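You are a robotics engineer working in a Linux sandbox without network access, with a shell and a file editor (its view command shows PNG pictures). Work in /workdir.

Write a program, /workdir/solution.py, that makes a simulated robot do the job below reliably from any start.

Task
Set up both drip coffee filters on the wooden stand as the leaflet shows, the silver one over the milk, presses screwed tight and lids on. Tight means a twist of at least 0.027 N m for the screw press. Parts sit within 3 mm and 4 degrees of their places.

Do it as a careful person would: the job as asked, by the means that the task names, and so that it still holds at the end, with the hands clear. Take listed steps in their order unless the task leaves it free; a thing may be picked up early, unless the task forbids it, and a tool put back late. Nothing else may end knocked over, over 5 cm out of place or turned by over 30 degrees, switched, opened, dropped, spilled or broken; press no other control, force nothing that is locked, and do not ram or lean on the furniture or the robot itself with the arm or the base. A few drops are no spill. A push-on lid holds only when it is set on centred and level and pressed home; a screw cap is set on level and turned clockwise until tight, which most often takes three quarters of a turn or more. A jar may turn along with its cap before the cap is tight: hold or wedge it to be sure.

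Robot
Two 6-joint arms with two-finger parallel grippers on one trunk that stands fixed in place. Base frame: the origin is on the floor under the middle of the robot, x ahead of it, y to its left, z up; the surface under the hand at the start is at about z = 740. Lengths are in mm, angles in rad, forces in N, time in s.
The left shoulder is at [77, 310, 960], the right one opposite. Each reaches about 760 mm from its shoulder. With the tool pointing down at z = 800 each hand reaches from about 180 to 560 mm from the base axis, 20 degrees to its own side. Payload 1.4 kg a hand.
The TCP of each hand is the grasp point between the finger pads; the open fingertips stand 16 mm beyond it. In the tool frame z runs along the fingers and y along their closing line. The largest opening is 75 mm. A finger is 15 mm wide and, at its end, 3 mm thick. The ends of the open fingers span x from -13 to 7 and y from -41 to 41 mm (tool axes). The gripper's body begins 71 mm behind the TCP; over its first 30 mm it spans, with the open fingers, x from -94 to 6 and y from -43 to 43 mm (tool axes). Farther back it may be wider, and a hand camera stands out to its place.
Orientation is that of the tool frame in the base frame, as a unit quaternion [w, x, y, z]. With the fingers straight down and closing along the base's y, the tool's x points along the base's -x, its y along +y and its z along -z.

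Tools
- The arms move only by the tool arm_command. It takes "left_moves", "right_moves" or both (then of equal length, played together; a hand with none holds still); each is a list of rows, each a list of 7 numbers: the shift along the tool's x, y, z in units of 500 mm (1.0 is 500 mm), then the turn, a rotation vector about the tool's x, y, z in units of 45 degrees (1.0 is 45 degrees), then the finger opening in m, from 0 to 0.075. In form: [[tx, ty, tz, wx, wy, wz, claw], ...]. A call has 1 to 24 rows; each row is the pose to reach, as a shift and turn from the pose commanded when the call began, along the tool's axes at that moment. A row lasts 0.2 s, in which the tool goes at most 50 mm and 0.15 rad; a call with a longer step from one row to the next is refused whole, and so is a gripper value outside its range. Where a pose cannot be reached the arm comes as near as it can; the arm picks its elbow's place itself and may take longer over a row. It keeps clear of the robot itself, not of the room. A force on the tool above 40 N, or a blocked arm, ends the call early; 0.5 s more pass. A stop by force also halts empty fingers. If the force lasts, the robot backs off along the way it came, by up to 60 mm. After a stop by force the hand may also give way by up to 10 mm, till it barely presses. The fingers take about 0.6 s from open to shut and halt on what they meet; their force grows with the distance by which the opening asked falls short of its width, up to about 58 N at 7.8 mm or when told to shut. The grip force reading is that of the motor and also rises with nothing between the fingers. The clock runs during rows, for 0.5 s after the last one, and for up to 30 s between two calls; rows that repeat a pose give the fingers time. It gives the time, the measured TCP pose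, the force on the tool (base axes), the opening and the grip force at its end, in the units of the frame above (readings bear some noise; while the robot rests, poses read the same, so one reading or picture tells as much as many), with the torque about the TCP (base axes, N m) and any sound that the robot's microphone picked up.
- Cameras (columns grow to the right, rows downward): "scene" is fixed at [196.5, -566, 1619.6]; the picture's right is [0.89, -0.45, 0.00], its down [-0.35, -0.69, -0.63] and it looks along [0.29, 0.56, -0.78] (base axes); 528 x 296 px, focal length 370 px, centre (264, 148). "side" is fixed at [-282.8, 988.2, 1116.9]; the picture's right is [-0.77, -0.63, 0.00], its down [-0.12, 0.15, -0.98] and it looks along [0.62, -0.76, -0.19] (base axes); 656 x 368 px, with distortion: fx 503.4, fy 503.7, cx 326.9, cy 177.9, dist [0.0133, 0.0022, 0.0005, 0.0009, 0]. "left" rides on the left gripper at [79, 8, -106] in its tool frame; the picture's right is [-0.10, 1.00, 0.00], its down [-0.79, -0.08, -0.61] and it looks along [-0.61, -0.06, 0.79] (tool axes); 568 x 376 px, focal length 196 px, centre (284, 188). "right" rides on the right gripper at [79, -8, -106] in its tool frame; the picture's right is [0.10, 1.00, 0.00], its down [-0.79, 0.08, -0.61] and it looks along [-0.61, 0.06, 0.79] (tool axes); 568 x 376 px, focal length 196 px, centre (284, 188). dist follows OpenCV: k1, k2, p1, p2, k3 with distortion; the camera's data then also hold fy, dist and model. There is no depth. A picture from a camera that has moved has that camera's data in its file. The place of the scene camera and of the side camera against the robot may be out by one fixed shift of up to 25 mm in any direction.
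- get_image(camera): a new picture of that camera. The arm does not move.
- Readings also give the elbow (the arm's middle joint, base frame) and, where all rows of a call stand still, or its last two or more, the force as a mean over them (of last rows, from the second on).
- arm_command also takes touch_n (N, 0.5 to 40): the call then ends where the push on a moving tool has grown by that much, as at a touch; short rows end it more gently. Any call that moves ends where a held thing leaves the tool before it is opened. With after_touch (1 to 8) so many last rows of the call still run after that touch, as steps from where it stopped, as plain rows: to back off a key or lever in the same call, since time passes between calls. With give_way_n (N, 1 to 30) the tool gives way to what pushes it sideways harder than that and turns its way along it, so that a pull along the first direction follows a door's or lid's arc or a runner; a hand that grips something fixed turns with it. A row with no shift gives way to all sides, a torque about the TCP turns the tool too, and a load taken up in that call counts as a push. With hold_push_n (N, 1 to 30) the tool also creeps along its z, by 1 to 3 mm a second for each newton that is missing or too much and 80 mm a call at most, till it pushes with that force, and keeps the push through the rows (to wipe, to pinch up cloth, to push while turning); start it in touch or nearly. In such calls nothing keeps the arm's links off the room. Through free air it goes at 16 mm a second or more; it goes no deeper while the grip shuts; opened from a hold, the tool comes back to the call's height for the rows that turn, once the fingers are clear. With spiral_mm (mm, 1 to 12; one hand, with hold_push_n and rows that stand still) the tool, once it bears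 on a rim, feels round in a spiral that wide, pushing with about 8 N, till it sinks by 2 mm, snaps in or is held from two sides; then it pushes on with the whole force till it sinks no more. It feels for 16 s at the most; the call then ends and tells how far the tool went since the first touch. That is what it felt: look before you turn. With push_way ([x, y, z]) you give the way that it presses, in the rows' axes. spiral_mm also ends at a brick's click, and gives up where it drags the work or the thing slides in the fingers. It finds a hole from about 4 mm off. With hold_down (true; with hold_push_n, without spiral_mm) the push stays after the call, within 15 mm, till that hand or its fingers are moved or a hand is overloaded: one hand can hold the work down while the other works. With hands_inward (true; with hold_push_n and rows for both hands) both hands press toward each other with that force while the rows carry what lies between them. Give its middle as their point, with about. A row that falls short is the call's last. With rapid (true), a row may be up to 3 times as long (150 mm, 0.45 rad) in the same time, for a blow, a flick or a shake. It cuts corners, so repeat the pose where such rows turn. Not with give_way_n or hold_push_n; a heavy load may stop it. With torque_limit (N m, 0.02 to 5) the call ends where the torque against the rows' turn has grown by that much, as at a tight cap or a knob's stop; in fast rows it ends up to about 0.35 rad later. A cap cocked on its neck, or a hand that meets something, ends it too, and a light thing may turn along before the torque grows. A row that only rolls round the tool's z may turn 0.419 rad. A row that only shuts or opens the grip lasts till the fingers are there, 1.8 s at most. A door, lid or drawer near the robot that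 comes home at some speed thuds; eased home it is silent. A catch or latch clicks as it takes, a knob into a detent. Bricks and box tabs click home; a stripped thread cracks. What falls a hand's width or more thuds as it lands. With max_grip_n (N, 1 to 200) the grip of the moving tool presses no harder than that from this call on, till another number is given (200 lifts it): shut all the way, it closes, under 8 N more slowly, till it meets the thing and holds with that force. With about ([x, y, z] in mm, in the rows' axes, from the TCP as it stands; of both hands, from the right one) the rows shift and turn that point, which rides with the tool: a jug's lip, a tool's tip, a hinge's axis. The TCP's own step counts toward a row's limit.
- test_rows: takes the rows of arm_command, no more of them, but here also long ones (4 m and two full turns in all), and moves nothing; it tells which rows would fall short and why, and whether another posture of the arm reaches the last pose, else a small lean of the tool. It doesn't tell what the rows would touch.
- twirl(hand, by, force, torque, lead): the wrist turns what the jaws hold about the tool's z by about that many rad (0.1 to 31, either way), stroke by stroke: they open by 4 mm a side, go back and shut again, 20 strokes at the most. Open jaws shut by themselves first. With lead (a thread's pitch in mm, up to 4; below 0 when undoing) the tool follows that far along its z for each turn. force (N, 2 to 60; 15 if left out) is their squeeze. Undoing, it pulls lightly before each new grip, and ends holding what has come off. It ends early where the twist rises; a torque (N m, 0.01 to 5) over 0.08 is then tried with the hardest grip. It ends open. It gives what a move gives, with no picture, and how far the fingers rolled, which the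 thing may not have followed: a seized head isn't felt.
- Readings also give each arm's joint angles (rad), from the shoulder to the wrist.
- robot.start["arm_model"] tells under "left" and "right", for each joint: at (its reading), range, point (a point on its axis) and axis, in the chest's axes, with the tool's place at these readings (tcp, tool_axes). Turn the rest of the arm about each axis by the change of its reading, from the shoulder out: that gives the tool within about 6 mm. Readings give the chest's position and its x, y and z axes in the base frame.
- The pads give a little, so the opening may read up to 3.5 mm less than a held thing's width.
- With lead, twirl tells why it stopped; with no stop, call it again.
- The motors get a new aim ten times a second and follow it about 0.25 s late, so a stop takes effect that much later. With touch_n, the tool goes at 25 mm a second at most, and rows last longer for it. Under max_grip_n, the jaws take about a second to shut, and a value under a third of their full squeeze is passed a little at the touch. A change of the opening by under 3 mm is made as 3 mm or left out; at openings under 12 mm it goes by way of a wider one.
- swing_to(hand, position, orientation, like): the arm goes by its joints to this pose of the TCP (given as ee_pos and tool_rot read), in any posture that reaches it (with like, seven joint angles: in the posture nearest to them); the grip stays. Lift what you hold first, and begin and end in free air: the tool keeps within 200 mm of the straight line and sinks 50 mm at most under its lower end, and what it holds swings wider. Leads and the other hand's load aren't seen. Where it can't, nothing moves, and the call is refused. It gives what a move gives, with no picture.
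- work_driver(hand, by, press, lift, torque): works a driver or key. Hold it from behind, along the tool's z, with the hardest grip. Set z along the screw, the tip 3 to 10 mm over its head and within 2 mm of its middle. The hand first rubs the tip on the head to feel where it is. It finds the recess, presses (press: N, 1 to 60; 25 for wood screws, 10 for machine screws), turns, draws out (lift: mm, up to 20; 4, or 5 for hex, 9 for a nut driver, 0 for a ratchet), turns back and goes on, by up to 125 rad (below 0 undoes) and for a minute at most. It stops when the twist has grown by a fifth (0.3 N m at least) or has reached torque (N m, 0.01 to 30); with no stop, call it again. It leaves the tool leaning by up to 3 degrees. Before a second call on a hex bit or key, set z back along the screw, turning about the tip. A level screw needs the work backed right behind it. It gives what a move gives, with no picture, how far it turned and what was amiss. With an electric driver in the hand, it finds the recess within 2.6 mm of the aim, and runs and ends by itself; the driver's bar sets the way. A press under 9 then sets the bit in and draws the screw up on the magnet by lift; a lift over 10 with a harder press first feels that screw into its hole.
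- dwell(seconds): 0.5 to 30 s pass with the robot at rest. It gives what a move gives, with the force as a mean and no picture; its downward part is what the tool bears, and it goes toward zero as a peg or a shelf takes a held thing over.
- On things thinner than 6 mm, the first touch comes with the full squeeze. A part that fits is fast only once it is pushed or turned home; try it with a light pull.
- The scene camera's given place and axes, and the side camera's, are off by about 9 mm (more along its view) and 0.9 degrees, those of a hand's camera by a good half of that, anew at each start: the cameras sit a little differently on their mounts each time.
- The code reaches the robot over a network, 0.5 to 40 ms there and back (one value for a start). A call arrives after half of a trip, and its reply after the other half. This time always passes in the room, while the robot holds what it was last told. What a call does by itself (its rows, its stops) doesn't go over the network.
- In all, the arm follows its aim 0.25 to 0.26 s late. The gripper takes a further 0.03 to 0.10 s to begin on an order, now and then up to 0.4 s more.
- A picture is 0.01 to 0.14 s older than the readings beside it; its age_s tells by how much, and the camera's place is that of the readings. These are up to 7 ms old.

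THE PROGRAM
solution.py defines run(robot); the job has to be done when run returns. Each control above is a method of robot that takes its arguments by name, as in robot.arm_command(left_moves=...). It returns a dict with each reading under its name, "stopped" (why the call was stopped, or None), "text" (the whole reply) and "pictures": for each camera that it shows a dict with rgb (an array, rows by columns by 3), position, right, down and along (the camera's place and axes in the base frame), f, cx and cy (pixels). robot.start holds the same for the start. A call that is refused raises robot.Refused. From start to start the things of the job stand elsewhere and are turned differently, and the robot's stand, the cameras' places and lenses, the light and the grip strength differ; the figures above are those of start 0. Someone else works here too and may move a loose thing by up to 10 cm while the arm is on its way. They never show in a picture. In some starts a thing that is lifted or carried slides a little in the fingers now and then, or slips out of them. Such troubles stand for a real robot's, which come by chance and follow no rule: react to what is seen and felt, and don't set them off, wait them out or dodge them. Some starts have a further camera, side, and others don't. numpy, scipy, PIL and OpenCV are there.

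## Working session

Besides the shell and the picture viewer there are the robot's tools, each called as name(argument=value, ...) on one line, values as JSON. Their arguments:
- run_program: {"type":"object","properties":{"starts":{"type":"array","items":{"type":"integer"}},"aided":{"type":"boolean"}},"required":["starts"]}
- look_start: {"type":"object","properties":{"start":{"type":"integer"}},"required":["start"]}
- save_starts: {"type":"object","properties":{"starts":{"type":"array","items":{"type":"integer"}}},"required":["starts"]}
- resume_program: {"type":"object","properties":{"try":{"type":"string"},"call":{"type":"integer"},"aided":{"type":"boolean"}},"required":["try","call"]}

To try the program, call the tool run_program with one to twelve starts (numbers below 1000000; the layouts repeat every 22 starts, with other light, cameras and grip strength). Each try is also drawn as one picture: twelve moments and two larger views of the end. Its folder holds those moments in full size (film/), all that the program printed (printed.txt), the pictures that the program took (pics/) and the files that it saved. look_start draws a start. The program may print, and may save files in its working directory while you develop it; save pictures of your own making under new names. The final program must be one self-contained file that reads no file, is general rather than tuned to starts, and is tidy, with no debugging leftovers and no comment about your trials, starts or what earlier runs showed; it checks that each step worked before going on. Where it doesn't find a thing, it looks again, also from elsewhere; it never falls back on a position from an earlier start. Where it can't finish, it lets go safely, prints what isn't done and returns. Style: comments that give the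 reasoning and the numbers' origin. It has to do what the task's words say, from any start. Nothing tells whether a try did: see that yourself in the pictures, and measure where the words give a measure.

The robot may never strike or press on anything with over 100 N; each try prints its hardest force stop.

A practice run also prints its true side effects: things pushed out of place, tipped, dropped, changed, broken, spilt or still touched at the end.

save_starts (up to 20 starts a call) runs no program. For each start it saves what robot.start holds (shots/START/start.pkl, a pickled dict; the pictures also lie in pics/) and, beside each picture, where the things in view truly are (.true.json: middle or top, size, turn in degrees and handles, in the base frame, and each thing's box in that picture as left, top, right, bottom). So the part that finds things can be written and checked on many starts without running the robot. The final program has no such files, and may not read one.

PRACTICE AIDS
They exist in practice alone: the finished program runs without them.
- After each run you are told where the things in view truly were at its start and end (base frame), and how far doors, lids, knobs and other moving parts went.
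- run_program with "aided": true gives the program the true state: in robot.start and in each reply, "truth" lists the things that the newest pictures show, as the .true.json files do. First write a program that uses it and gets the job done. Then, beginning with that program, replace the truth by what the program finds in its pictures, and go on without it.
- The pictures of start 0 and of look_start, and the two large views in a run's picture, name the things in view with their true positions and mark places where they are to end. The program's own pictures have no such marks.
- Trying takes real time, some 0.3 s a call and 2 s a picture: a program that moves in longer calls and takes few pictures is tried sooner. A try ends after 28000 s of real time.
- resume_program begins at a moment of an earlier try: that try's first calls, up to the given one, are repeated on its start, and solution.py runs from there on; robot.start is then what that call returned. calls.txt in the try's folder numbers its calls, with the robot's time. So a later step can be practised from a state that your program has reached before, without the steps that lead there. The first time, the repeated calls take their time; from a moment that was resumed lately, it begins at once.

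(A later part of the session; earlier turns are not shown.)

run_program(starts=[80,81,82,83,84,85,86,87,88,89])

```text
start 80: the program ran to its end; ended at 1993 s after 1137 calls; force stops 0; side effects: ph chamber0 is still touched; picture: runs/039_start80/film.png
truly, at the start (base frame, mm): wooden coffee stand middle [530.0, 25.0, 750.0], turned -77.0 degrees; glass of condensed milk middle [582.0, 203.0, 789.0], turned -111.0 degrees; silver filter saucer middle [437.0, -218.0, 754.0], turned -37.0 degrees; silver filter chamber middle [654.0, 408.0, 774.0], turned -44.0 degrees; silver filter lid middle [557.0, 432.0, 760.0], turned 137.0 degrees; empty coffee tumbler middle [583.0, -229.0, 789.0], turned 41.0 degrees; red filter saucer middle [525.0, 318.0, 756.0], turned -52.0 degrees; red filter chamber middle [658.0, -331.0, 774.0], turned -44.0 degrees; red filter lid middle [468.0, -360.0, 760.0], turned 121.0 degrees; screw press middle [631.0, 311.0, 764.0], turned 50.0 degrees; screw press middle [565.0, -390.0, 764.0], turned 170.0 degrees; coffee glass board middle [564.0, 314.0, 744.0], turned -91.0 degrees; yellow t-shirt middle [594.0, -570.0, 777.0], its own corners (two of the hem, then the upper outer ends) [[590.0, -491.0, 746.0], [598.0, -563.0, 746.0], [496.0, -619.0, 746.0], [671.0, -516.0, 746.0]], the middle of its top edge [571.0, -654.0, 750.0], 21% lying open; blue washing trug middle [585.0, -567.0, 782.0], turned 180.0 degrees; drip filter board middle [572.0, -312.0, 744.0], turned -90.0 degrees
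truly, at the end (base frame, mm): wooden coffee stand middle [530.0, 25.0, 750.0], turned -77.0 degrees; glass of condensed milk middle [518.0, 83.0, 792.0], turned -128.0 degrees; silver filter saucer middle [516.0, 83.0, 835.0], turned -62.0 degrees; silver filter chamber middle [270.0, 449.0, 924.0], turned -110.0 degrees; silver filter lid middle [572.0, 436.0, 760.0], turned 137.0 degrees; empty coffee tumbler middle [542.0, -35.0, 792.0], turned 65.0 degrees; red filter saucer middle [542.0, -33.0, 835.0], turned -95.0 degrees; red filter chamber middle [541.0, -34.0, 861.0], turned -18.0 degrees; red filter lid middle [542.0, -33.0, 894.0], turned 158.0 degrees; screw press middle [271.0, 450.0, 931.0], turned -8.0 degrees; screw press middle [541.0, -34.0, 868.0], turned -155.0 degrees; coffee glass board middle [564.0, 314.0, 744.0], turned -91.0 degrees; blue washing trug middle [585.0, -567.0, 782.0], turned 180.0 degrees; yellow t-shirt middle [594.0, -570.0, 777.0], its own corners (two of the hem, then the upper outer ends) [[590.0, -491.0, 746.0], [598.0, -563.0, 746.0], [496.0, -619.0, 746.0], [671.0, -516.0, 746.0]], the middle of its top edge [571.0, -654.0, 750.0], 21% lying open; drip filter board middle [572.0, -312.0, 744.0], turned -90.0 degrees
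Setback: the red filter's glass isn't where it was.
Setback: the silver filter's lid isn't where it was.
Setback: the silver filter's chamber wasn't found.
Setback: the silver filter's chamber wasn't found.
Setback: the silver filter's chamber wasn't found.
Not done: the silver filter's chamber isn't in its place.
Not done: the silver filter's lid isn't in its place.
Not done: the red filter's lid isn't centred.

start 81: the program ran to its end; ended at 1134 s after 698 calls; force stops 0; side effects: none; picture: runs/039_start81/film.png
truly, at the start (base frame, mm): wooden coffee stand middle [456.0, 5.0, 750.0], turned -69.0 degrees; glass of condensed milk middle [611.0, 201.0, 789.0], turned -78.0 degrees; silver filter saucer middle [469.0, -234.0, 756.0], turned 39.0 degrees; silver filter chamber middle [657.0, 403.0, 774.0], turned -5.0 degrees; silver filter lid middle [443.0, 411.0, 757.0], turned -7.0 degrees; empty coffee tumbler middle [652.0, -225.0, 789.0], turned -170.0 degrees; red filter saucer middle [463.0, 215.0, 756.0], turned -105.0 degrees; red filter chamber middle [707.0, -338.0, 772.0], turned 36.0 degrees; red filter lid middle [525.0, -386.0, 760.0], turned -87.0 degrees; screw press middle [639.0, 277.0, 764.0], turned -123.0 degrees; screw press middle [569.0, -191.0, 764.0], turned -99.0 degrees; yellow t-shirt middle [594.0, -570.0, 777.0], its own corners (two of the hem, then the upper outer ends) [[590.0, -491.0, 746.0], [598.0, -563.0, 746.0], [496.0, -619.0, 746.0], [671.0, -516.0, 746.0]], the middle of its top edge [571.0, -654.0, 750.0], 21% lying open; blue washing trug middle [585.0, -567.0, 782.0], turned 180.0 degrees; drip filter board middle [572.0, -312.0, 744.0], turned -90.0 degrees; coffee glass board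 middle [578.0, 284.0, 744.0], turned -91.0 degrees
truly, at the end (base frame, mm): wooden coffee stand middle [456.0, 5.0, 750.0], turned -69.0 degrees; glass of condensed milk middle [436.0, 61.0, 792.0], turned -102.0 degrees; silver filter saucer middle [435.0, 61.0, 835.0], turned 82.0 degrees; silver filter chamber middle [435.0, 61.0, 861.0], turned -46.0 degrees; silver filter lid middle [434.0, 61.0, 894.0], turned -58.0 degrees; empty coffee tumbler middle [476.0, -51.0, 792.0], turned -144.0 degrees; red filter saucer middle [476.0, -51.0, 835.0], turned -142.0 degrees; red filter chamber middle [477.0, -52.0, 861.0], turned 52.0 degrees; red filter lid middle [477.0, -52.0, 894.0], turned -46.0 degrees; screw press middle [435.0, 61.0, 868.0], turned -156.0 degrees; screw press middle [477.0, -52.0, 868.0], turned -93.0 degrees; blue washing trug middle [585.0, -567.0, 782.0], turned 180.0 degrees; yellow t-shirt middle [594.0, -570.0, 777.0], its own corners (two of the hem, then the upper outer ends) [[590.0, -491.0, 746.0], [598.0, -563.0, 746.0], [496.0, -619.0, 746.0], [671.0, -516.0, 746.0]], the middle of its top edge [571.0, -654.0, 750.0], 21% lying open; drip filter board middle [572.0, -312.0, 744.0], turned -90.0 degrees; coffee glass board middle [578.0, 284.0, 744.0], turned -91.0 degrees
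Both filters are set up.

start 82: the program ran to its end; ended at 1369 s after 806 calls; force stops 0; side effects: none; picture: runs/039_start82/film.png
truly, at the start (base frame, mm): wooden coffee stand middle [506.0, -94.0, 750.0], turned -15.0 degrees; glass of condensed milk middle [560.0, 171.0, 789.0], turned 5.0 degrees; silver filter saucer middle [437.0, -324.0, 754.0], turned 21.0 degrees; silver filter chamber middle [662.0, 223.0, 774.0], turned 144.0 degrees; silver filter lid middle [487.0, 346.0, 760.0], turned -96.0 degrees; empty coffee tumbler middle [651.0, -234.0, 789.0], turned -90.0 degrees; red filter saucer middle [453.0, 168.0, 756.0], turned -109.0 degrees; red filter chamber middle [671.0, -311.0, 774.0], turned 16.0 degrees; red filter lid middle [453.0, -428.0, 760.0], turned -89.0 degrees; screw press middle [573.0, 285.0, 764.0], turned 176.0 degrees; screw press middle [640.0, -457.0, 764.0], turned -35.0 degrees; drip filter board middle [572.0, -362.0, 744.0], turned -90.0 degrees; coffee glass board middle [545.0, 205.0, 744.0], turned -109.0 degrees; blue washing trug middle [585.0, -617.0, 782.0], turned 180.0 degrees; yellow t-shirt middle [594.0, -620.0, 777.0], its own corners (two of the hem, then the upper outer ends) [[590.0, -541.0, 746.0], [598.0, -613.0, 746.0], [496.0, -669.0, 746.0], [671.0, -566.0, 746.0]], the middle of its top edge [571.0, -704.0, 750.0], 21% lying open
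truly, at the end (base frame, mm): wooden coffee stand middle [506.0, -94.0, 750.0], turned -15.0 degrees; glass of condensed milk middle [448.0, -79.0, 792.0], turned -27.0 degrees; silver filter saucer middle [448.0, -78.0, 835.0], turned 52.0 degrees; silver filter chamber middle [447.0, -79.0, 861.0], turned 86.0 degrees; silver filter lid middle [448.0, -77.0, 894.0], turned -148.0 degrees; empty coffee tumbler middle [563.0, -109.0, 792.0], turned -76.0 degrees; red filter saucer middle [563.0, -110.0, 835.0], turned -132.0 degrees; red filter chamber middle [563.0, -111.0, 861.0], turned 39.0 degrees; red filter lid middle [562.0, -110.0, 894.0], turned -49.0 degrees; screw press middle [447.0, -79.0, 868.0], turned 116.0 degrees; drip filter board middle [572.0, -362.0, 744.0], turned -90.0 degrees; blue washing trug middle [585.0, -617.0, 782.0], turned 180.0 degrees; yellow t-shirt middle [594.0, -620.0, 777.0], its own corners (two of the hem, then the upper outer ends) [[590.0, -541.0, 746.0], [598.0, -613.0, 746.0], [496.0, -669.0, 746.0], [671.0, -566.0, 746.0]], the middle of its top edge [571.0, -704.0, 750.0], 21% lying open; coffee glass board middle [545.0, 205.0, 744.0], turned -109.0 degrees
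Setback: the silver filter's chamber isn't where it was.
Both filters are set up.

start 83: the program ran to its end; ended at 1357 s after 878 calls; force stops 0; side effects: none; picture: runs/039_start83/film.png
truly, at the start (base frame, mm): wooden coffee stand middle [489.0, -51.0, 750.0], turned 159.0 degrees; glass of condensed milk middle [656.0, 239.0, 789.0], turned 2.0 degrees; silver filter saucer middle [523.0, -271.0, 756.0], turned 112.0 degrees; silver filter chamber middle [566.0, 333.0, 774.0], turned 51.0 degrees; silver filter lid middle [444.0, 417.0, 758.0], turned -12.0 degrees; empty coffee tumbler middle [673.0, -220.0, 789.0], turned -68.0 degrees; red filter saucer middle [438.0, 170.0, 754.0], turned -167.0 degrees; red filter chamber middle [647.0, -382.0, 774.0], turned -90.0 degrees; red filter lid middle [538.0, -375.0, 760.0], turned 97.0 degrees; screw press middle [567.0, 413.0, 764.0], turned 180.0 degrees; screw press middle [649.0, -305.0, 764.0], turned -168.0 degrees; coffee glass board middle [572.0, 300.0, 744.0], turned -90.0 degrees; blue washing trug middle [585.0, -567.0, 782.0], turned 180.0 degrees; yellow t-shirt middle [594.0, -570.0, 777.0], its own corners (two of the hem, then the upper outer ends) [[590.0, -491.0, 746.0], [598.0, -563.0, 746.0], [496.0, -619.0, 746.0], [671.0, -516.0, 746.0]], the middle of its top edge [571.0, -654.0, 750.0], 21% lying open; drip filter board middle [572.0, -312.0, 744.0], turned -90.0 degrees
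truly, at the end (base frame, mm): wooden coffee stand middle [489.0, -51.0, 750.0], turned 159.0 degrees; glass of condensed milk middle [433.0, -29.0, 792.0], turned -30.0 degrees; silver filter saucer middle [432.0, -30.0, 835.0], turned 151.0 degrees; silver filter chamber middle [433.0, -30.0, 861.0], turned -1.0 degrees; silver filter lid middle [433.0, -30.0, 894.0], turned -68.0 degrees; empty coffee tumbler middle [544.0, -71.0, 792.0], turned -53.0 degrees; red filter saucer middle [543.0, -73.0, 835.0], turned 147.0 degrees; red filter chamber middle [542.0, -72.0, 861.0], turned -57.0 degrees; red filter lid middle [542.0, -72.0, 894.0], turned 132.0 degrees; screw press middle [433.0, -30.0, 868.0], turned 119.0 degrees; screw press middle [542.0, -72.0, 868.0], turned -152.0 degrees; blue washing trug middle [585.0, -567.0, 782.0], turned 180.0 degrees; yellow t-shirt middle [594.0, -570.0, 777.0], its own corners (two of the hem, then the upper outer ends) [[590.0, -491.0, 746.0], [598.0, -563.0, 746.0], [496.0, -619.0, 746.0], [671.0, -516.0, 746.0]], the middle of its top edge [571.0, -654.0, 750.0], 21% lying open; drip filter board middle [572.0, -312.0, 744.0], turned -90.0 degrees; coffee glass board middle [572.0, 300.0, 744.0], turned -90.0 degrees
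Both filters are set up.

start 84: the program ran to its end; ended at 1145 s after 676 calls; force stops 0; side effects: none; picture: runs/039_start84/film.png
truly, at the start (base frame, mm): wooden coffee stand middle [454.0, 15.0, 750.0], turned 120.0 degrees; glass of condensed milk middle [451.0, 269.0, 789.0], turned -70.0 degrees; silver filter saucer middle [447.0, -205.0, 754.0], turned -28.0 degrees; silver filter chamber middle [663.0, 269.0, 774.0], turned 7.0 degrees; silver filter lid middle [451.0, 422.0, 759.0], turned -131.0 degrees; empty coffee tumbler middle [705.0, -221.0, 789.0], turned 19.0 degrees; red filter saucer middle [542.0, 207.0, 756.0], turned 92.0 degrees; red filter chamber middle [559.0, -274.0, 774.0], turned -96.0 degrees; red filter lid middle [489.0, -306.0, 760.0], turned -4.0 degrees; screw press middle [569.0, 303.0, 764.0], turned -87.0 degrees; screw press middle [564.0, -173.0, 764.0], turned -59.0 degrees; yellow t-shirt middle [594.0, -570.0, 777.0], its own corners (two of the hem, then the upper outer ends) [[590.0, -491.0, 746.0], [598.0, -563.0, 746.0], [496.0, -619.0, 746.0], [671.0, -516.0, 746.0]], the middle of its top edge [571.0, -654.0, 750.0], 21% lying open; blue washing trug middle [585.0, -567.0, 782.0], turned 180.0 degrees; coffee glass board middle [569.0, 303.0, 744.0], turned -87.0 degrees; drip filter board middle [576.0, -286.0, 744.0], turned -95.0 degrees
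truly, at the end (base frame, mm): wooden coffee stand middle [454.0, 15.0, 750.0], turned 120.0 degrees; glass of condensed milk middle [425.0, 67.0, 792.0], turned -101.0 degrees; silver filter saucer middle [424.0, 68.0, 835.0], turned 3.0 degrees; silver filter chamber middle [423.0, 68.0, 861.0], turned -38.0 degrees; silver filter lid middle [423.0, 68.0, 894.0], turned 178.0 degrees; empty coffee tumbler middle [486.0, -37.0, 792.0], turned 54.0 degrees; red filter saucer middle [484.0, -37.0, 835.0], turned 54.0 degrees; red filter chamber middle [484.0, -38.0, 861.0], turned -91.0 degrees; red filter lid middle [484.0, -38.0, 894.0], turned 29.0 degrees; screw press middle [423.0, 68.0, 868.0], turned -135.0 degrees; screw press middle [484.0, -38.0, 868.0], turned -65.0 degrees; blue washing trug middle [585.0, -567.0, 782.0], turned 180.0 degrees; yellow t-shirt middle [594.0, -570.0, 777.0], its own corners (two of the hem, then the upper outer ends) [[590.0, -491.0, 746.0], [598.0, -563.0, 746.0], [496.0, -619.0, 746.0], [671.0, -516.0, 746.0]], the middle of its top edge [571.0, -654.0, 750.0], 21% lying open; coffee glass board middle [569.0, 303.0, 744.0], turned -87.0 degrees; drip filter board middle [576.0, -286.0, 744.0], turned -95.0 degrees
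Both filters are set up.

start 85: the program ran to its end; ended at 1316 s after 783 calls; force stops 0; side effects: none; picture: runs/039_start85/film.png
truly, at the start (base frame, mm): wooden coffee stand middle [500.0, 31.0, 750.0], turned 107.0 degrees; glass of condensed milk middle [656.0, 161.0, 786.0], turned -32.0 degrees; silver filter saucer middle [450.0, -229.0, 756.0], turned -34.0 degrees; silver filter chamber middle [581.0, 385.0, 774.0], turned 109.0 degrees; silver filter lid middle [493.0, 335.0, 760.0], turned -170.0 degrees; empty coffee tumbler middle [580.0, -169.0, 787.0], turned -146.0 degrees; red filter saucer middle [491.0, 247.0, 756.0], turned -91.0 degrees; red filter chamber middle [580.0, -395.0, 774.0], turned -39.0 degrees; red filter lid middle [497.0, -382.0, 760.0], turned -90.0 degrees; screw press middle [567.0, 311.0, 764.0], turned -91.0 degrees; screw press middle [643.0, -291.0, 764.0], turned 75.0 degrees; coffee glass board middle [567.0, 311.0, 744.0], turned -91.0 degrees; drip filter board middle [572.0, -312.0, 744.0], turned -90.0 degrees
truly, at the end (base frame, mm): wooden coffee stand middle [500.0, 31.0, 750.0], turned 107.0 degrees; glass of condensed milk middle [482.0, 88.0, 792.0], turned -49.0 degrees; silver filter saucer middle [483.0, 88.0, 835.0], turned -22.0 degrees; silver filter chamber middle [482.0, 88.0, 861.0], turned 38.0 degrees; silver filter lid middle [482.0, 88.0, 894.0], turned 162.0 degrees; empty coffee tumbler middle [516.0, -26.0, 792.0], turned -129.0 degrees; red filter saucer middle [515.0, -28.0, 835.0], turned -130.0 degrees; red filter chamber middle [516.0, -27.0, 861.0], turned 33.0 degrees; red filter lid middle [516.0, -28.0, 894.0], turned -48.0 degrees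; screw press middle [482.0, 88.0, 868.0], turned -153.0 degrees; screw press middle [516.0, -27.0, 868.0], turned 86.0 degrees; coffee glass board middle [567.0, 311.0, 744.0], turned -91.0 degrees; blue washing trug middle [585.0, -567.0, 782.0], turned 180.0 degrees; yellow t-shirt middle [594.0, -570.0, 777.0], its own corners (two of the hem, then the upper outer ends) [[590.0, -491.0, 746.0], [598.0, -563.0, 746.0], [496.0, -619.0, 746.0], [671.0, -516.0, 746.0]], the middle of its top edge [571.0, -654.0, 750.0], 21% lying open; drip filter board middle [572.0, -312.0, 744.0], turned -90.0 degrees
Setback: the silver filter's lid isn't where it was.
Both filters are set up.

start 86: the program ran to its end; ended at 1334 s after 857 calls; force stops 0; side effects: none; picture: runs/039_start86/film.png
truly, at the start (base frame, mm): wooden coffee stand middle [510.0, 29.0, 750.0], turned -26.0 degrees; glass of condensed milk middle [664.0, 220.0, 787.0], turned 91.0 degrees; silver filter saucer middle [485.0, -165.0, 756.0], turned -56.0 degrees; silver filter chamber middle [542.0, 493.0, 771.0], turned -125.0 degrees; silver filter lid middle [519.0, 378.0, 760.0], turned 170.0 degrees; empty coffee tumbler middle [596.0, -133.0, 789.0], turned -163.0 degrees; red filter saucer middle [453.0, 251.0, 756.0], turned -125.0 degrees; red filter chamber middle [691.0, -324.0, 774.0], turned -29.0 degrees; red filter lid middle [477.0, -277.0, 760.0], turned 112.0 degrees; screw press middle [640.0, 356.0, 764.0], turned -105.0 degrees; screw press middle [572.0, -262.0, 764.0], turned -90.0 degrees; yellow t-shirt middle [594.0, -520.0, 777.0], its own corners (two of the hem, then the upper outer ends) [[590.0, -441.0, 746.0], [598.0, -513.0, 746.0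], [496.0, -569.0, 746.0], [671.0, -466.0, 746.0]], the middle of its top edge [571.0, -604.0, 750.0], 21% lying open; blue washing trug middle [585.0, -517.0, 782.0], turned 180.0 degrees; coffee glass board middle [543.0, 348.0, 744.0], turned -83.0 degrees
truly, at the end (base frame, mm): wooden coffee stand middle [510.0, 29.0, 750.0], turned -26.0 degrees; glass of condensed milk middle [457.0, 54.0, 792.0], turned 65.0 degrees; silver filter saucer middle [456.0, 56.0, 835.0], turned -115.0 degrees; silver filter chamber middle [456.0, 55.0, 861.0], turned 91.0 degrees; silver filter lid middle [456.0, 56.0, 894.0], turned 128.0 degrees; empty coffee tumbler middle [564.0, 3.0, 792.0], turned -152.0 degrees; red filter saucer middle [563.0, 2.0, 835.0], turned -130.0 degrees; red filter chamber middle [562.0, 1.0, 861.0], turned 26.0 degrees; red filter lid middle [563.0, 1.0, 894.0], turned 141.0 degrees; screw press middle [456.0, 55.0, 868.0], turned 121.0 degrees; screw press middle [562.0, 1.0, 868.0], turned -41.0 degrees; coffee glass board middle [543.0, 348.0, 744.0], turned -83.0 degrees; blue washing trug middle [585.0, -517.0, 782.0], turned 180.0 degrees; yellow t-shirt middle [594.0, -520.0, 777.0], its own corners (two of the hem, then the upper outer ends) [[590.0, -441.0, 746.0], [598.0, -513.0, 746.0], [496.0, -569.0, 746.0], [671.0, -466.0, 746.0]], the middle of its top edge [571.0, -604.0, 750.0], 21% lying open; drip filter board middle [572.0, -262.0, 744.0], turned -90.0 degrees
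Both filters are set up.

start 87: the program ran to its end; ended at 1600 s after 989 calls; force stops 0; side effects: none; picture: runs/039_start87/film.png
truly, at the start (base frame, mm): wooden coffee stand middle [519.0, 14.0, 750.0], turned 27.0 degrees; glass of condensed milk middle [582.0, 182.0, 789.0], turned -116.0 degrees; silver filter saucer middle [514.0, -218.0, 756.0], turned 70.0 degrees; silver filter chamber middle [581.0, 392.0, 774.0], turned 129.0 degrees; silver filter lid middle [454.0, 388.0, 760.0], turned 152.0 degrees; empty coffee tumbler middle [715.0, -187.0, 786.0], turned 60.0 degrees; red filter saucer middle [483.0, 261.0, 756.0], turned 156.0 degrees; red filter chamber middle [651.0, -336.0, 774.0], turned 166.0 degrees; red filter lid middle [466.0, -366.0, 760.0], turned -112.0 degrees; screw press middle [605.0, 283.0, 764.0], turned 35.0 degrees; screw press middle [572.0, -312.0, 764.0], turned -90.0 degrees; coffee glass board middle [542.0, 286.0, 744.0], turned -92.0 degrees; yellow t-shirt middle [594.0, -570.0, 777.0], its own corners (two of the hem, then the upper outer ends) [[590.0, -491.0, 746.0], [598.0, -563.0, 746.0], [496.0, -619.0, 746.0], [671.0, -516.0, 746.0]], the middle of its top edge [571.0, -654.0, 750.0], 21% lying open; blue washing trug middle [585.0, -567.0, 782.0], turned 180.0 degrees; drip filter board middle [572.0, -312.0, 744.0], turned -90.0 degrees
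truly, at the end (base frame, mm): wooden coffee stand middle [519.0, 14.0, 750.0], turned 27.0 degrees; glass of condensed milk middle [464.0, -13.0, 792.0], turned -142.0 degrees; silver filter saucer middle [573.0, 41.0, 835.0], turned 130.0 degrees; silver filter chamber middle [573.0, 41.0, 861.0], turned 110.0 degrees; silver filter lid middle [573.0, 41.0, 894.0], turned 110.0 degrees; empty coffee tumbler middle [572.0, 42.0, 792.0], turned 108.0 degrees; red filter saucer middle [466.0, -12.0, 835.0], turned 113.0 degrees; red filter chamber middle [465.0, -13.0, 861.0], turned -172.0 degrees; red filter lid middle [465.0, -12.0, 894.0], turned -64.0 degrees; screw press middle [573.0, 41.0, 868.0], turned 25.0 degrees; coffee glass board middle [542.0, 286.0, 744.0], turned -92.0 degrees; blue washing trug middle [585.0, -567.0, 782.0], turned 180.0 degrees; yellow t-shirt middle [594.0, -570.0, 777.0], its own corners (two of the hem, then the upper outer ends) [[590.0, -491.0, 746.0], [598.0, -563.0, 746.0], [496.0, -619.0, 746.0], [671.0, -516.0, 746.0]], the middle of its top edge [571.0, -654.0, 750.0], 21% lying open; drip filter board middle [572.0, -312.0, 744.0], turned -90.0 degrees
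Setback: the left arm was stopped: stopped in row 6 (left hand): the held thing left the tool; the commanded pose is now the measured one.
Setback: no hand can bring the red filter's glass to its seat.
Setback: the silver filter's chamber isn't where it was.
Both filters are set up.

start 88: the program ran to its end; ended at 1251 s after 739 calls; force stops 0; side effects: none; picture: runs/039_start88/film.png
truly, at the start (base frame, mm): wooden coffee stand middle [475.0, -27.0, 750.0], turned 171.0 degrees; glass of condensed milk middle [628.0, 272.0, 789.0], turned -165.0 degrees; silver filter saucer middle [542.0, -183.0, 756.0], turned 147.0 degrees; silver filter chamber middle [620.0, 400.0, 774.0], turned 61.0 degrees; silver filter lid middle [460.0, 390.0, 760.0], turned -117.0 degrees; empty coffee tumbler middle [649.0, -217.0, 789.0], turned -23.0 degrees; red filter saucer middle [490.0, 215.0, 756.0], turned -79.0 degrees; red filter chamber middle [571.0, -356.0, 774.0], turned 41.0 degrees; red filter lid middle [475.0, -347.0, 760.0], turned -55.0 degrees; screw press middle [666.0, 190.0, 764.0], turned -105.0 degrees; screw press middle [668.0, -314.0, 764.0], turned -29.0 degrees; drip filter board middle [572.0, -312.0, 744.0], turned -90.0 degrees; coffee glass board middle [552.0, 293.0, 744.0], turned -79.0 degrees
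truly, at the end (base frame, mm): wooden coffee stand middle [475.0, -27.0, 750.0], turned 171.0 degrees; glass of condensed milk middle [417.0, -17.0, 792.0], turned 149.0 degrees; silver filter saucer middle [415.0, -18.0, 835.0], turned 172.0 degrees; silver filter chamber middle [415.0, -18.0, 861.0], turned -6.0 degrees; silver filter lid middle [414.0, -18.0, 894.0], turned -172.0 degrees; empty coffee tumbler middle [534.0, -36.0, 792.0], turned -3.0 degrees; red filter saucer middle [532.0, -36.0, 835.0], turned -94.0 degrees; red filter chamber middle [532.0, -37.0, 861.0], turned 64.0 degrees; red filter lid middle [532.0, -37.0, 894.0], turned -19.0 degrees; screw press middle [415.0, -18.0, 868.0], turned -152.0 degrees; screw press middle [532.0, -37.0, 868.0], turned -11.0 degrees; blue washing trug middle [585.0, -567.0, 782.0], turned 180.0 degrees; yellow t-shirt middle [594.0, -570.0, 777.0], its own corners (two of the hem, then the upper outer ends) [[590.0, -491.0, 746.0], [598.0, -563.0, 746.0], [496.0, -619.0, 746.0], [671.0, -516.0, 746.0]], the middle of its top edge [571.0, -654.0, 750.0], 21% lying open; coffee glass board middle [552.0, 293.0, 744.0], turned -79.0 degrees; drip filter board middle [572.0, -312.0, 744.0], turned -90.0 degrees
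Both filters are set up.

start 89: the program ran to its end; ended at 1166 s after 696 calls; force stops 0; side effects: none; picture: runs/039_start89/film.png
truly, at the start (base frame, mm): wooden coffee stand middle [457.0, 56.0, 750.0], turned 55.0 degrees; glass of condensed milk middle [665.0, 315.0, 789.0], turned -163.0 degrees; silver filter saucer middle [439.0, -211.0, 754.0], turned -140.0 degrees; silver filter chamber middle [622.0, 427.0, 774.0], turned -179.0 degrees; silver filter lid middle [540.0, 275.0, 760.0], turned -120.0 degrees; empty coffee tumbler middle [649.0, -263.0, 789.0], turned -65.0 degrees; red filter saucer middle [439.0, 311.0, 754.0], turned 10.0 degrees; red filter chamber middle [565.0, -172.0, 774.0], turned 42.0 degrees; red filter lid middle [481.0, -345.0, 760.0], turned 149.0 degrees; screw press middle [491.0, 439.0, 764.0], turned -171.0 degrees; screw press middle [649.0, -174.0, 764.0], turned 69.0 degrees; coffee glass board middle [572.0, 350.0, 744.0], turned -90.0 degrees; yellow t-shirt middle [594.0, -520.0, 777.0], its own corners (two of the hem, then the upper outer ends) [[590.0, -441.0, 746.0], [598.0, -513.0, 746.0], [496.0, -569.0, 746.0], [671.0, -466.0, 746.0]], the middle of its top edge [571.0, -604.0, 750.0], 21% lying open; blue washing trug middle [585.0, -517.0, 782.0], turned 180.0 degrees; drip filter board middle [572.0, -262.0, 744.0], turned -90.0 degrees
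truly, at the end (base frame, mm): wooden coffee stand middle [457.0, 56.0, 750.0], turned 55.0 degrees; glass of condensed milk middle [492.0, 104.0, 792.0], turned 169.0 degrees; silver filter saucer middle [491.0, 105.0, 835.0], turned -133.0 degrees; silver filter chamber middle [492.0, 105.0, 861.0], turned 100.0 degrees; silver filter lid middle [491.0, 106.0, 894.0], turned -142.0 degrees; empty coffee tumbler middle [423.0, 5.0, 792.0], turned -30.0 degrees; red filter saucer middle [424.0, 7.0, 835.0], turned -30.0 degrees; red filter chamber middle [423.0, 7.0, 861.0], turned 59.0 degrees; red filter lid middle [423.0, 6.0, 894.0], turned -155.0 degrees; screw press middle [492.0, 105.0, 868.0], turned 102.0 degrees; screw press middle [423.0, 7.0, 868.0], turned 94.0 degrees; yellow t-shirt middle [594.0, -520.0, 777.0], its own corners (two of the hem, then the upper outer ends) [[590.0, -441.0, 746.0], [598.0, -513.0, 746.0], [496.0, -569.0, 746.0], [671.0, -466.0, 746.0]], the middle of its top edge [571.0, -604.0, 750.0], 21% lying open; blue washing trug middle [585.0, -517.0, 782.0], turned 180.0 degrees; coffee glass board middle [573.0, 350.0, 744.0], turned -90.0 degrees; drip filter board middle [572.0, -262.0, 744.0], turned -90.0 degrees; green cane press frame middle [437.0, 412.0, 595.0], turned -90.0 degrees
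Both filters are set up.
```

```bash
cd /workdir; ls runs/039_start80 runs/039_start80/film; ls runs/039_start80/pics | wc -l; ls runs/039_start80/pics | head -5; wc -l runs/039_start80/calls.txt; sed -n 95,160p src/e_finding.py
```

```text
runs/039_start80:
calls.txt
film
film.png
pics
printed.txt
solution.py

runs/039_start80/film:
00_0s.png
01_52s.png
02_106s.png
03_212s.png
04_335s.png
05_463s.png
06_719s.png
07_940s.png
08_1165s.png
09_1441s.png
10_1683s.png
11_1993s.png
750
000_left.json
000_left.png
000_right.json
000_right.png
000_scene.json
1137 runs/039_start80/calls.txt


def poses_round(shape, place, axes, span=None):
    """The feet and axes of a part with one of these axes and its middle near this place, or up to span mm from it."""
    # A lean shifts the middle of a tall part the more.
    steps = np.arange(-span, span + 1, 2.5) if span else np.linspace(-1, 1, 9) * (6 + shape.height / 8)
    near = place + grid(steps, steps, [0])
    near, axes = np.tile(near, (len(axes), 1)), np.repeat(axes, len(near), 0)
    return shape.foot(near, axes), axes


def settle_on(views, part, positions, axes, others):
    """Move the part to the likeliest of these poses and refine that. Gives the score of that find, 0 to 1."""
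    best = likeness(views, part.shape, positions, axes, 1.2, others).argmax()
    part.put(positions[best], leaning(axes[best]), FIND_SPREAD)
    fit(views, [part], (4, 2), others)
    return part.agreement * likeness(views, part.shape, part.position[None], part.axis[None], 0.7, others)[0]


def is_borne(views, part):
    """A part can lean only where there is wood beside it. Elsewhere such a find is a drawing on the sloping leaflet."""
    def blueness(points):
        colours, shown = map(np.array, zip(*[view.colours(points) for view in views]))
        return [np.median(seen[where, 2] / (seen[where, 0] + 1))
                for seen, where in zip(colours.swapaxes(0, 1), shown.T) if where.any()]

    beside = blueness(part.position * [1, 1, 0] + ring(part.shape.radius + 12, BOARD, 16))
    table = blueness(grid([300, 330, 360], np.arange(-300, 301, 50), [TABLE]))
    # Against red, wood has under 0.8 of the bare table's blue, paper over 0.9.
    return part.lean < 8 or min(beside, default=0) < 0.86 * np.median(table)


def silverness(views, part):
    """Above 0 for what belongs to the silver filter. The presses are alike, so the one farther left is taken for it."""
    if part.shape is PRESS:
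        return part.position[1]
    ratios = []
    side = part.shape.height / 3
    spots = np.array([[6, 0, 22], [25, 0, 14]] if part.shape is GLASS else [[10, -12, side], [10, 12, side]])
    for view in views:
        (first, second), shown = view.colours(part.position + spots @ toward(view.eye, part.position, part.axis)[0].T)
        if shown.all() and part.shape is GLASS:
            # Milk is a lit surface 22 mm up over a shaded wall (1.5 times as bright); an empty glass is nearly even.
            ratios.append(first.sum() / second.sum() / 1.33)
        elif shown.all():
            # Red paint gives 3 times as much red as green, steel about as much.
            ratios.append(1.8 * (first[1] + second[1]) / (first[0] + second[0]))
    return np.median(ratios) - 1 if ratios else 0.0


def openness(views, part):
    """Above 0 if a lying part's mouth is at the end where its axis has it, below 0 if it is at the other."""
    total = 0.0
    for view, end in itertools.product(views, (1, -1)):
        out = end * part.axis
        centre, axes = part.middle + out * part.shape.height / 2, leaning(out)
        if part.shape is GLASS:
            # A glass's floor shows as one more rim, about 10 mm in from its foot.
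            rims = np.vstack([arc(radius, -depth, 0, 2 * np.pi, 24)
                              for radius, depth in grid([24.6, 27], [7, 9, 11, 13])])
            pixels, normals = view.normals(centre + rims[:, :3] @ axes.T, rims[:, 3:] @ axes.T)
            total -= end * alike(sample(view.directions(0.7, ()), pixels), normals).sum()
        elif unit(view.eye - centre) @ out > 0.25:
            # A chamber's foot is evenly lit to 5 %, the hollow of its mouth varies by 15 to 70 %.
            colours, shown = view.colours(centre + np.vstack([ring(8, 0, 12), ring(16, 0, 12)]) @ axes.T)
            total += end * shown.all() * np.log(np.log(colours.sum(1) + 20).std() / 0.11 + 0.1)
```

View /workdir/runs/039_start80/film.png

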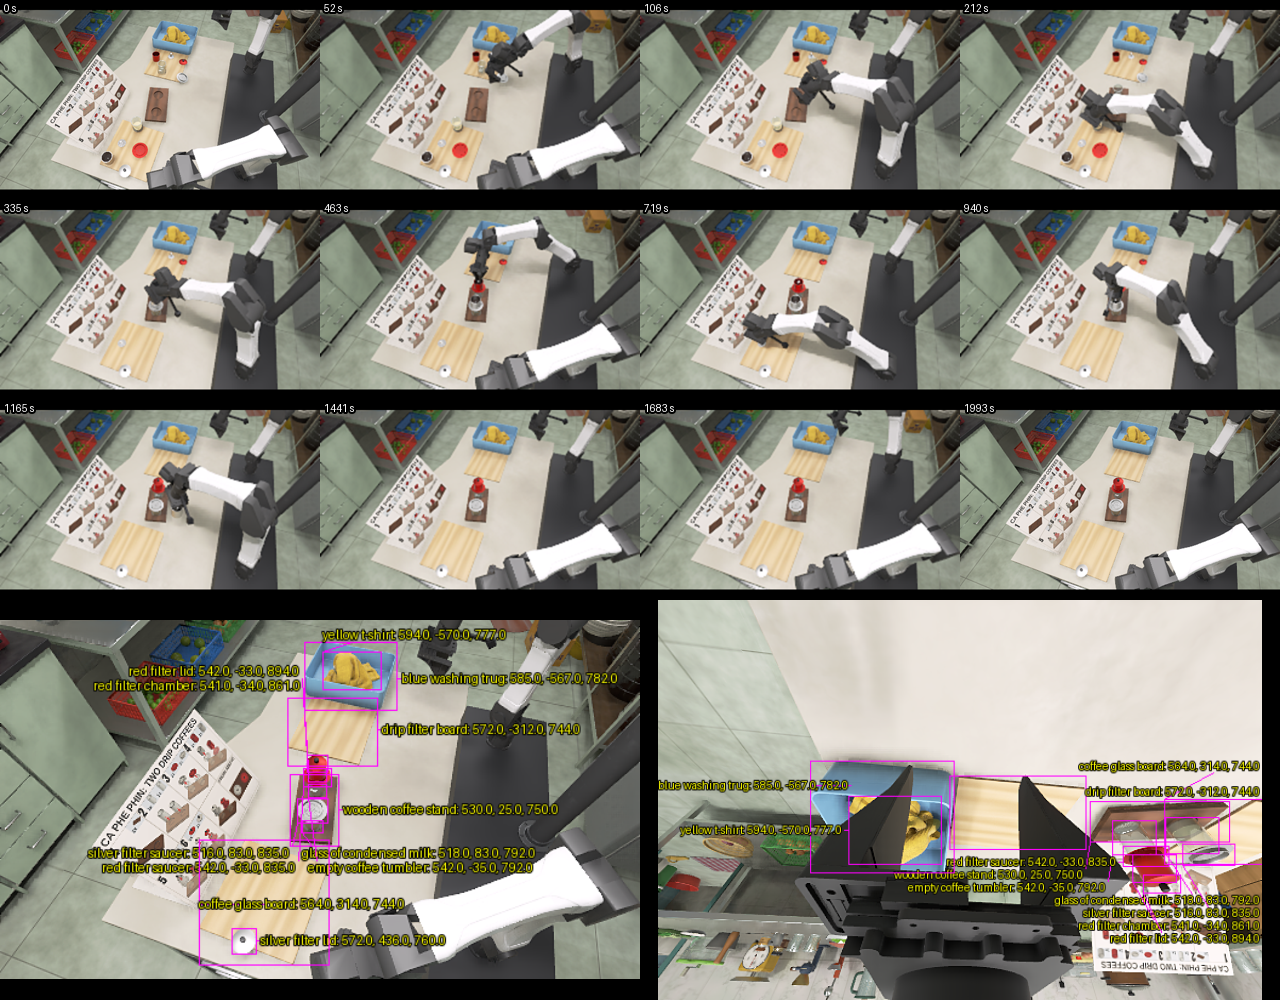

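View /workdir/runs/039_start87/film.png

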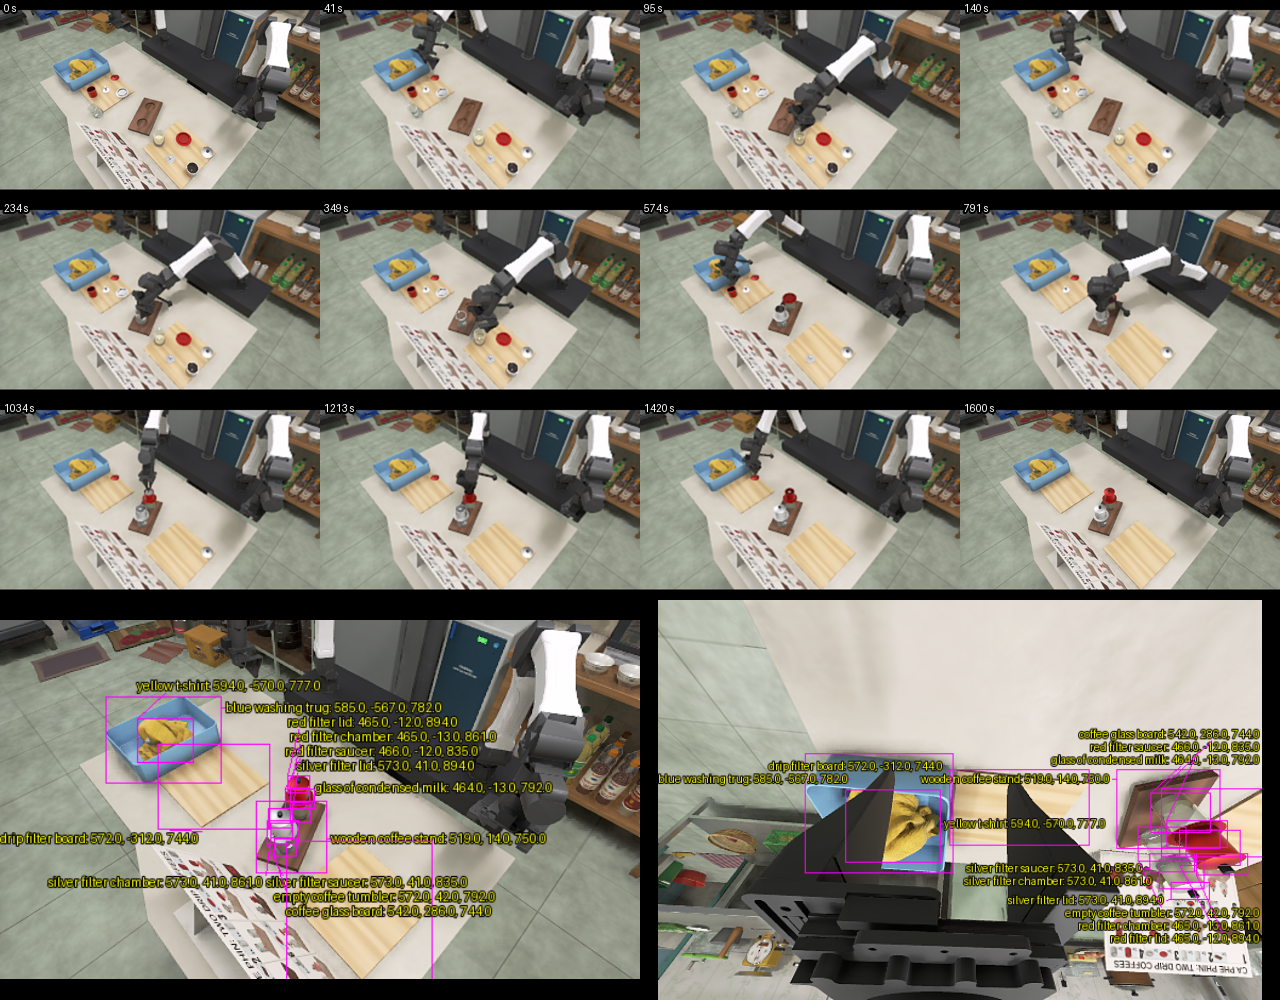

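```bash
cd /workdir; cat runs/039_start80/printed.txt; echo; cat runs/039_start87/printed.txt; wc -l src/*; tail -5 runs/039_start80/calls.txt
```

```text
Setback: the red filter's glass isn't where it was.
Setback: the silver filter's lid isn't where it was.
Setback: the silver filter's chamber wasn't found.
Setback: the silver filter's chamber wasn't found.
Setback: the silver filter's chamber wasn't found.
Not done: the silver filter's chamber isn't in its place.
Not done: the silver filter's lid isn't in its place.
Not done: the red filter's lid isn't centred.

Setback: the left arm was stopped: stopped in row 6 (left hand): the held thing left the tool; the commanded pose is now the measured one.
Setback: no hand can bring the red filter's glass to its seat.
Setback: the silver filter's chamber isn't where it was.
Both filters are set up.
   165 src/a_geometry.py
   309 src/b_things.py
   301 src/c_vision.py
   187 src/d_arm.py
   236 src/e_finding.py
   165 src/f_planning.py
   709 src/g_job.py
  2072 total
1133 1985.4 s arm_command
1134 1985.4 s get_image
1135 1988.9 s arm_command
1136 1988.9 s get_image
1137 1993.0 s arm_command
```

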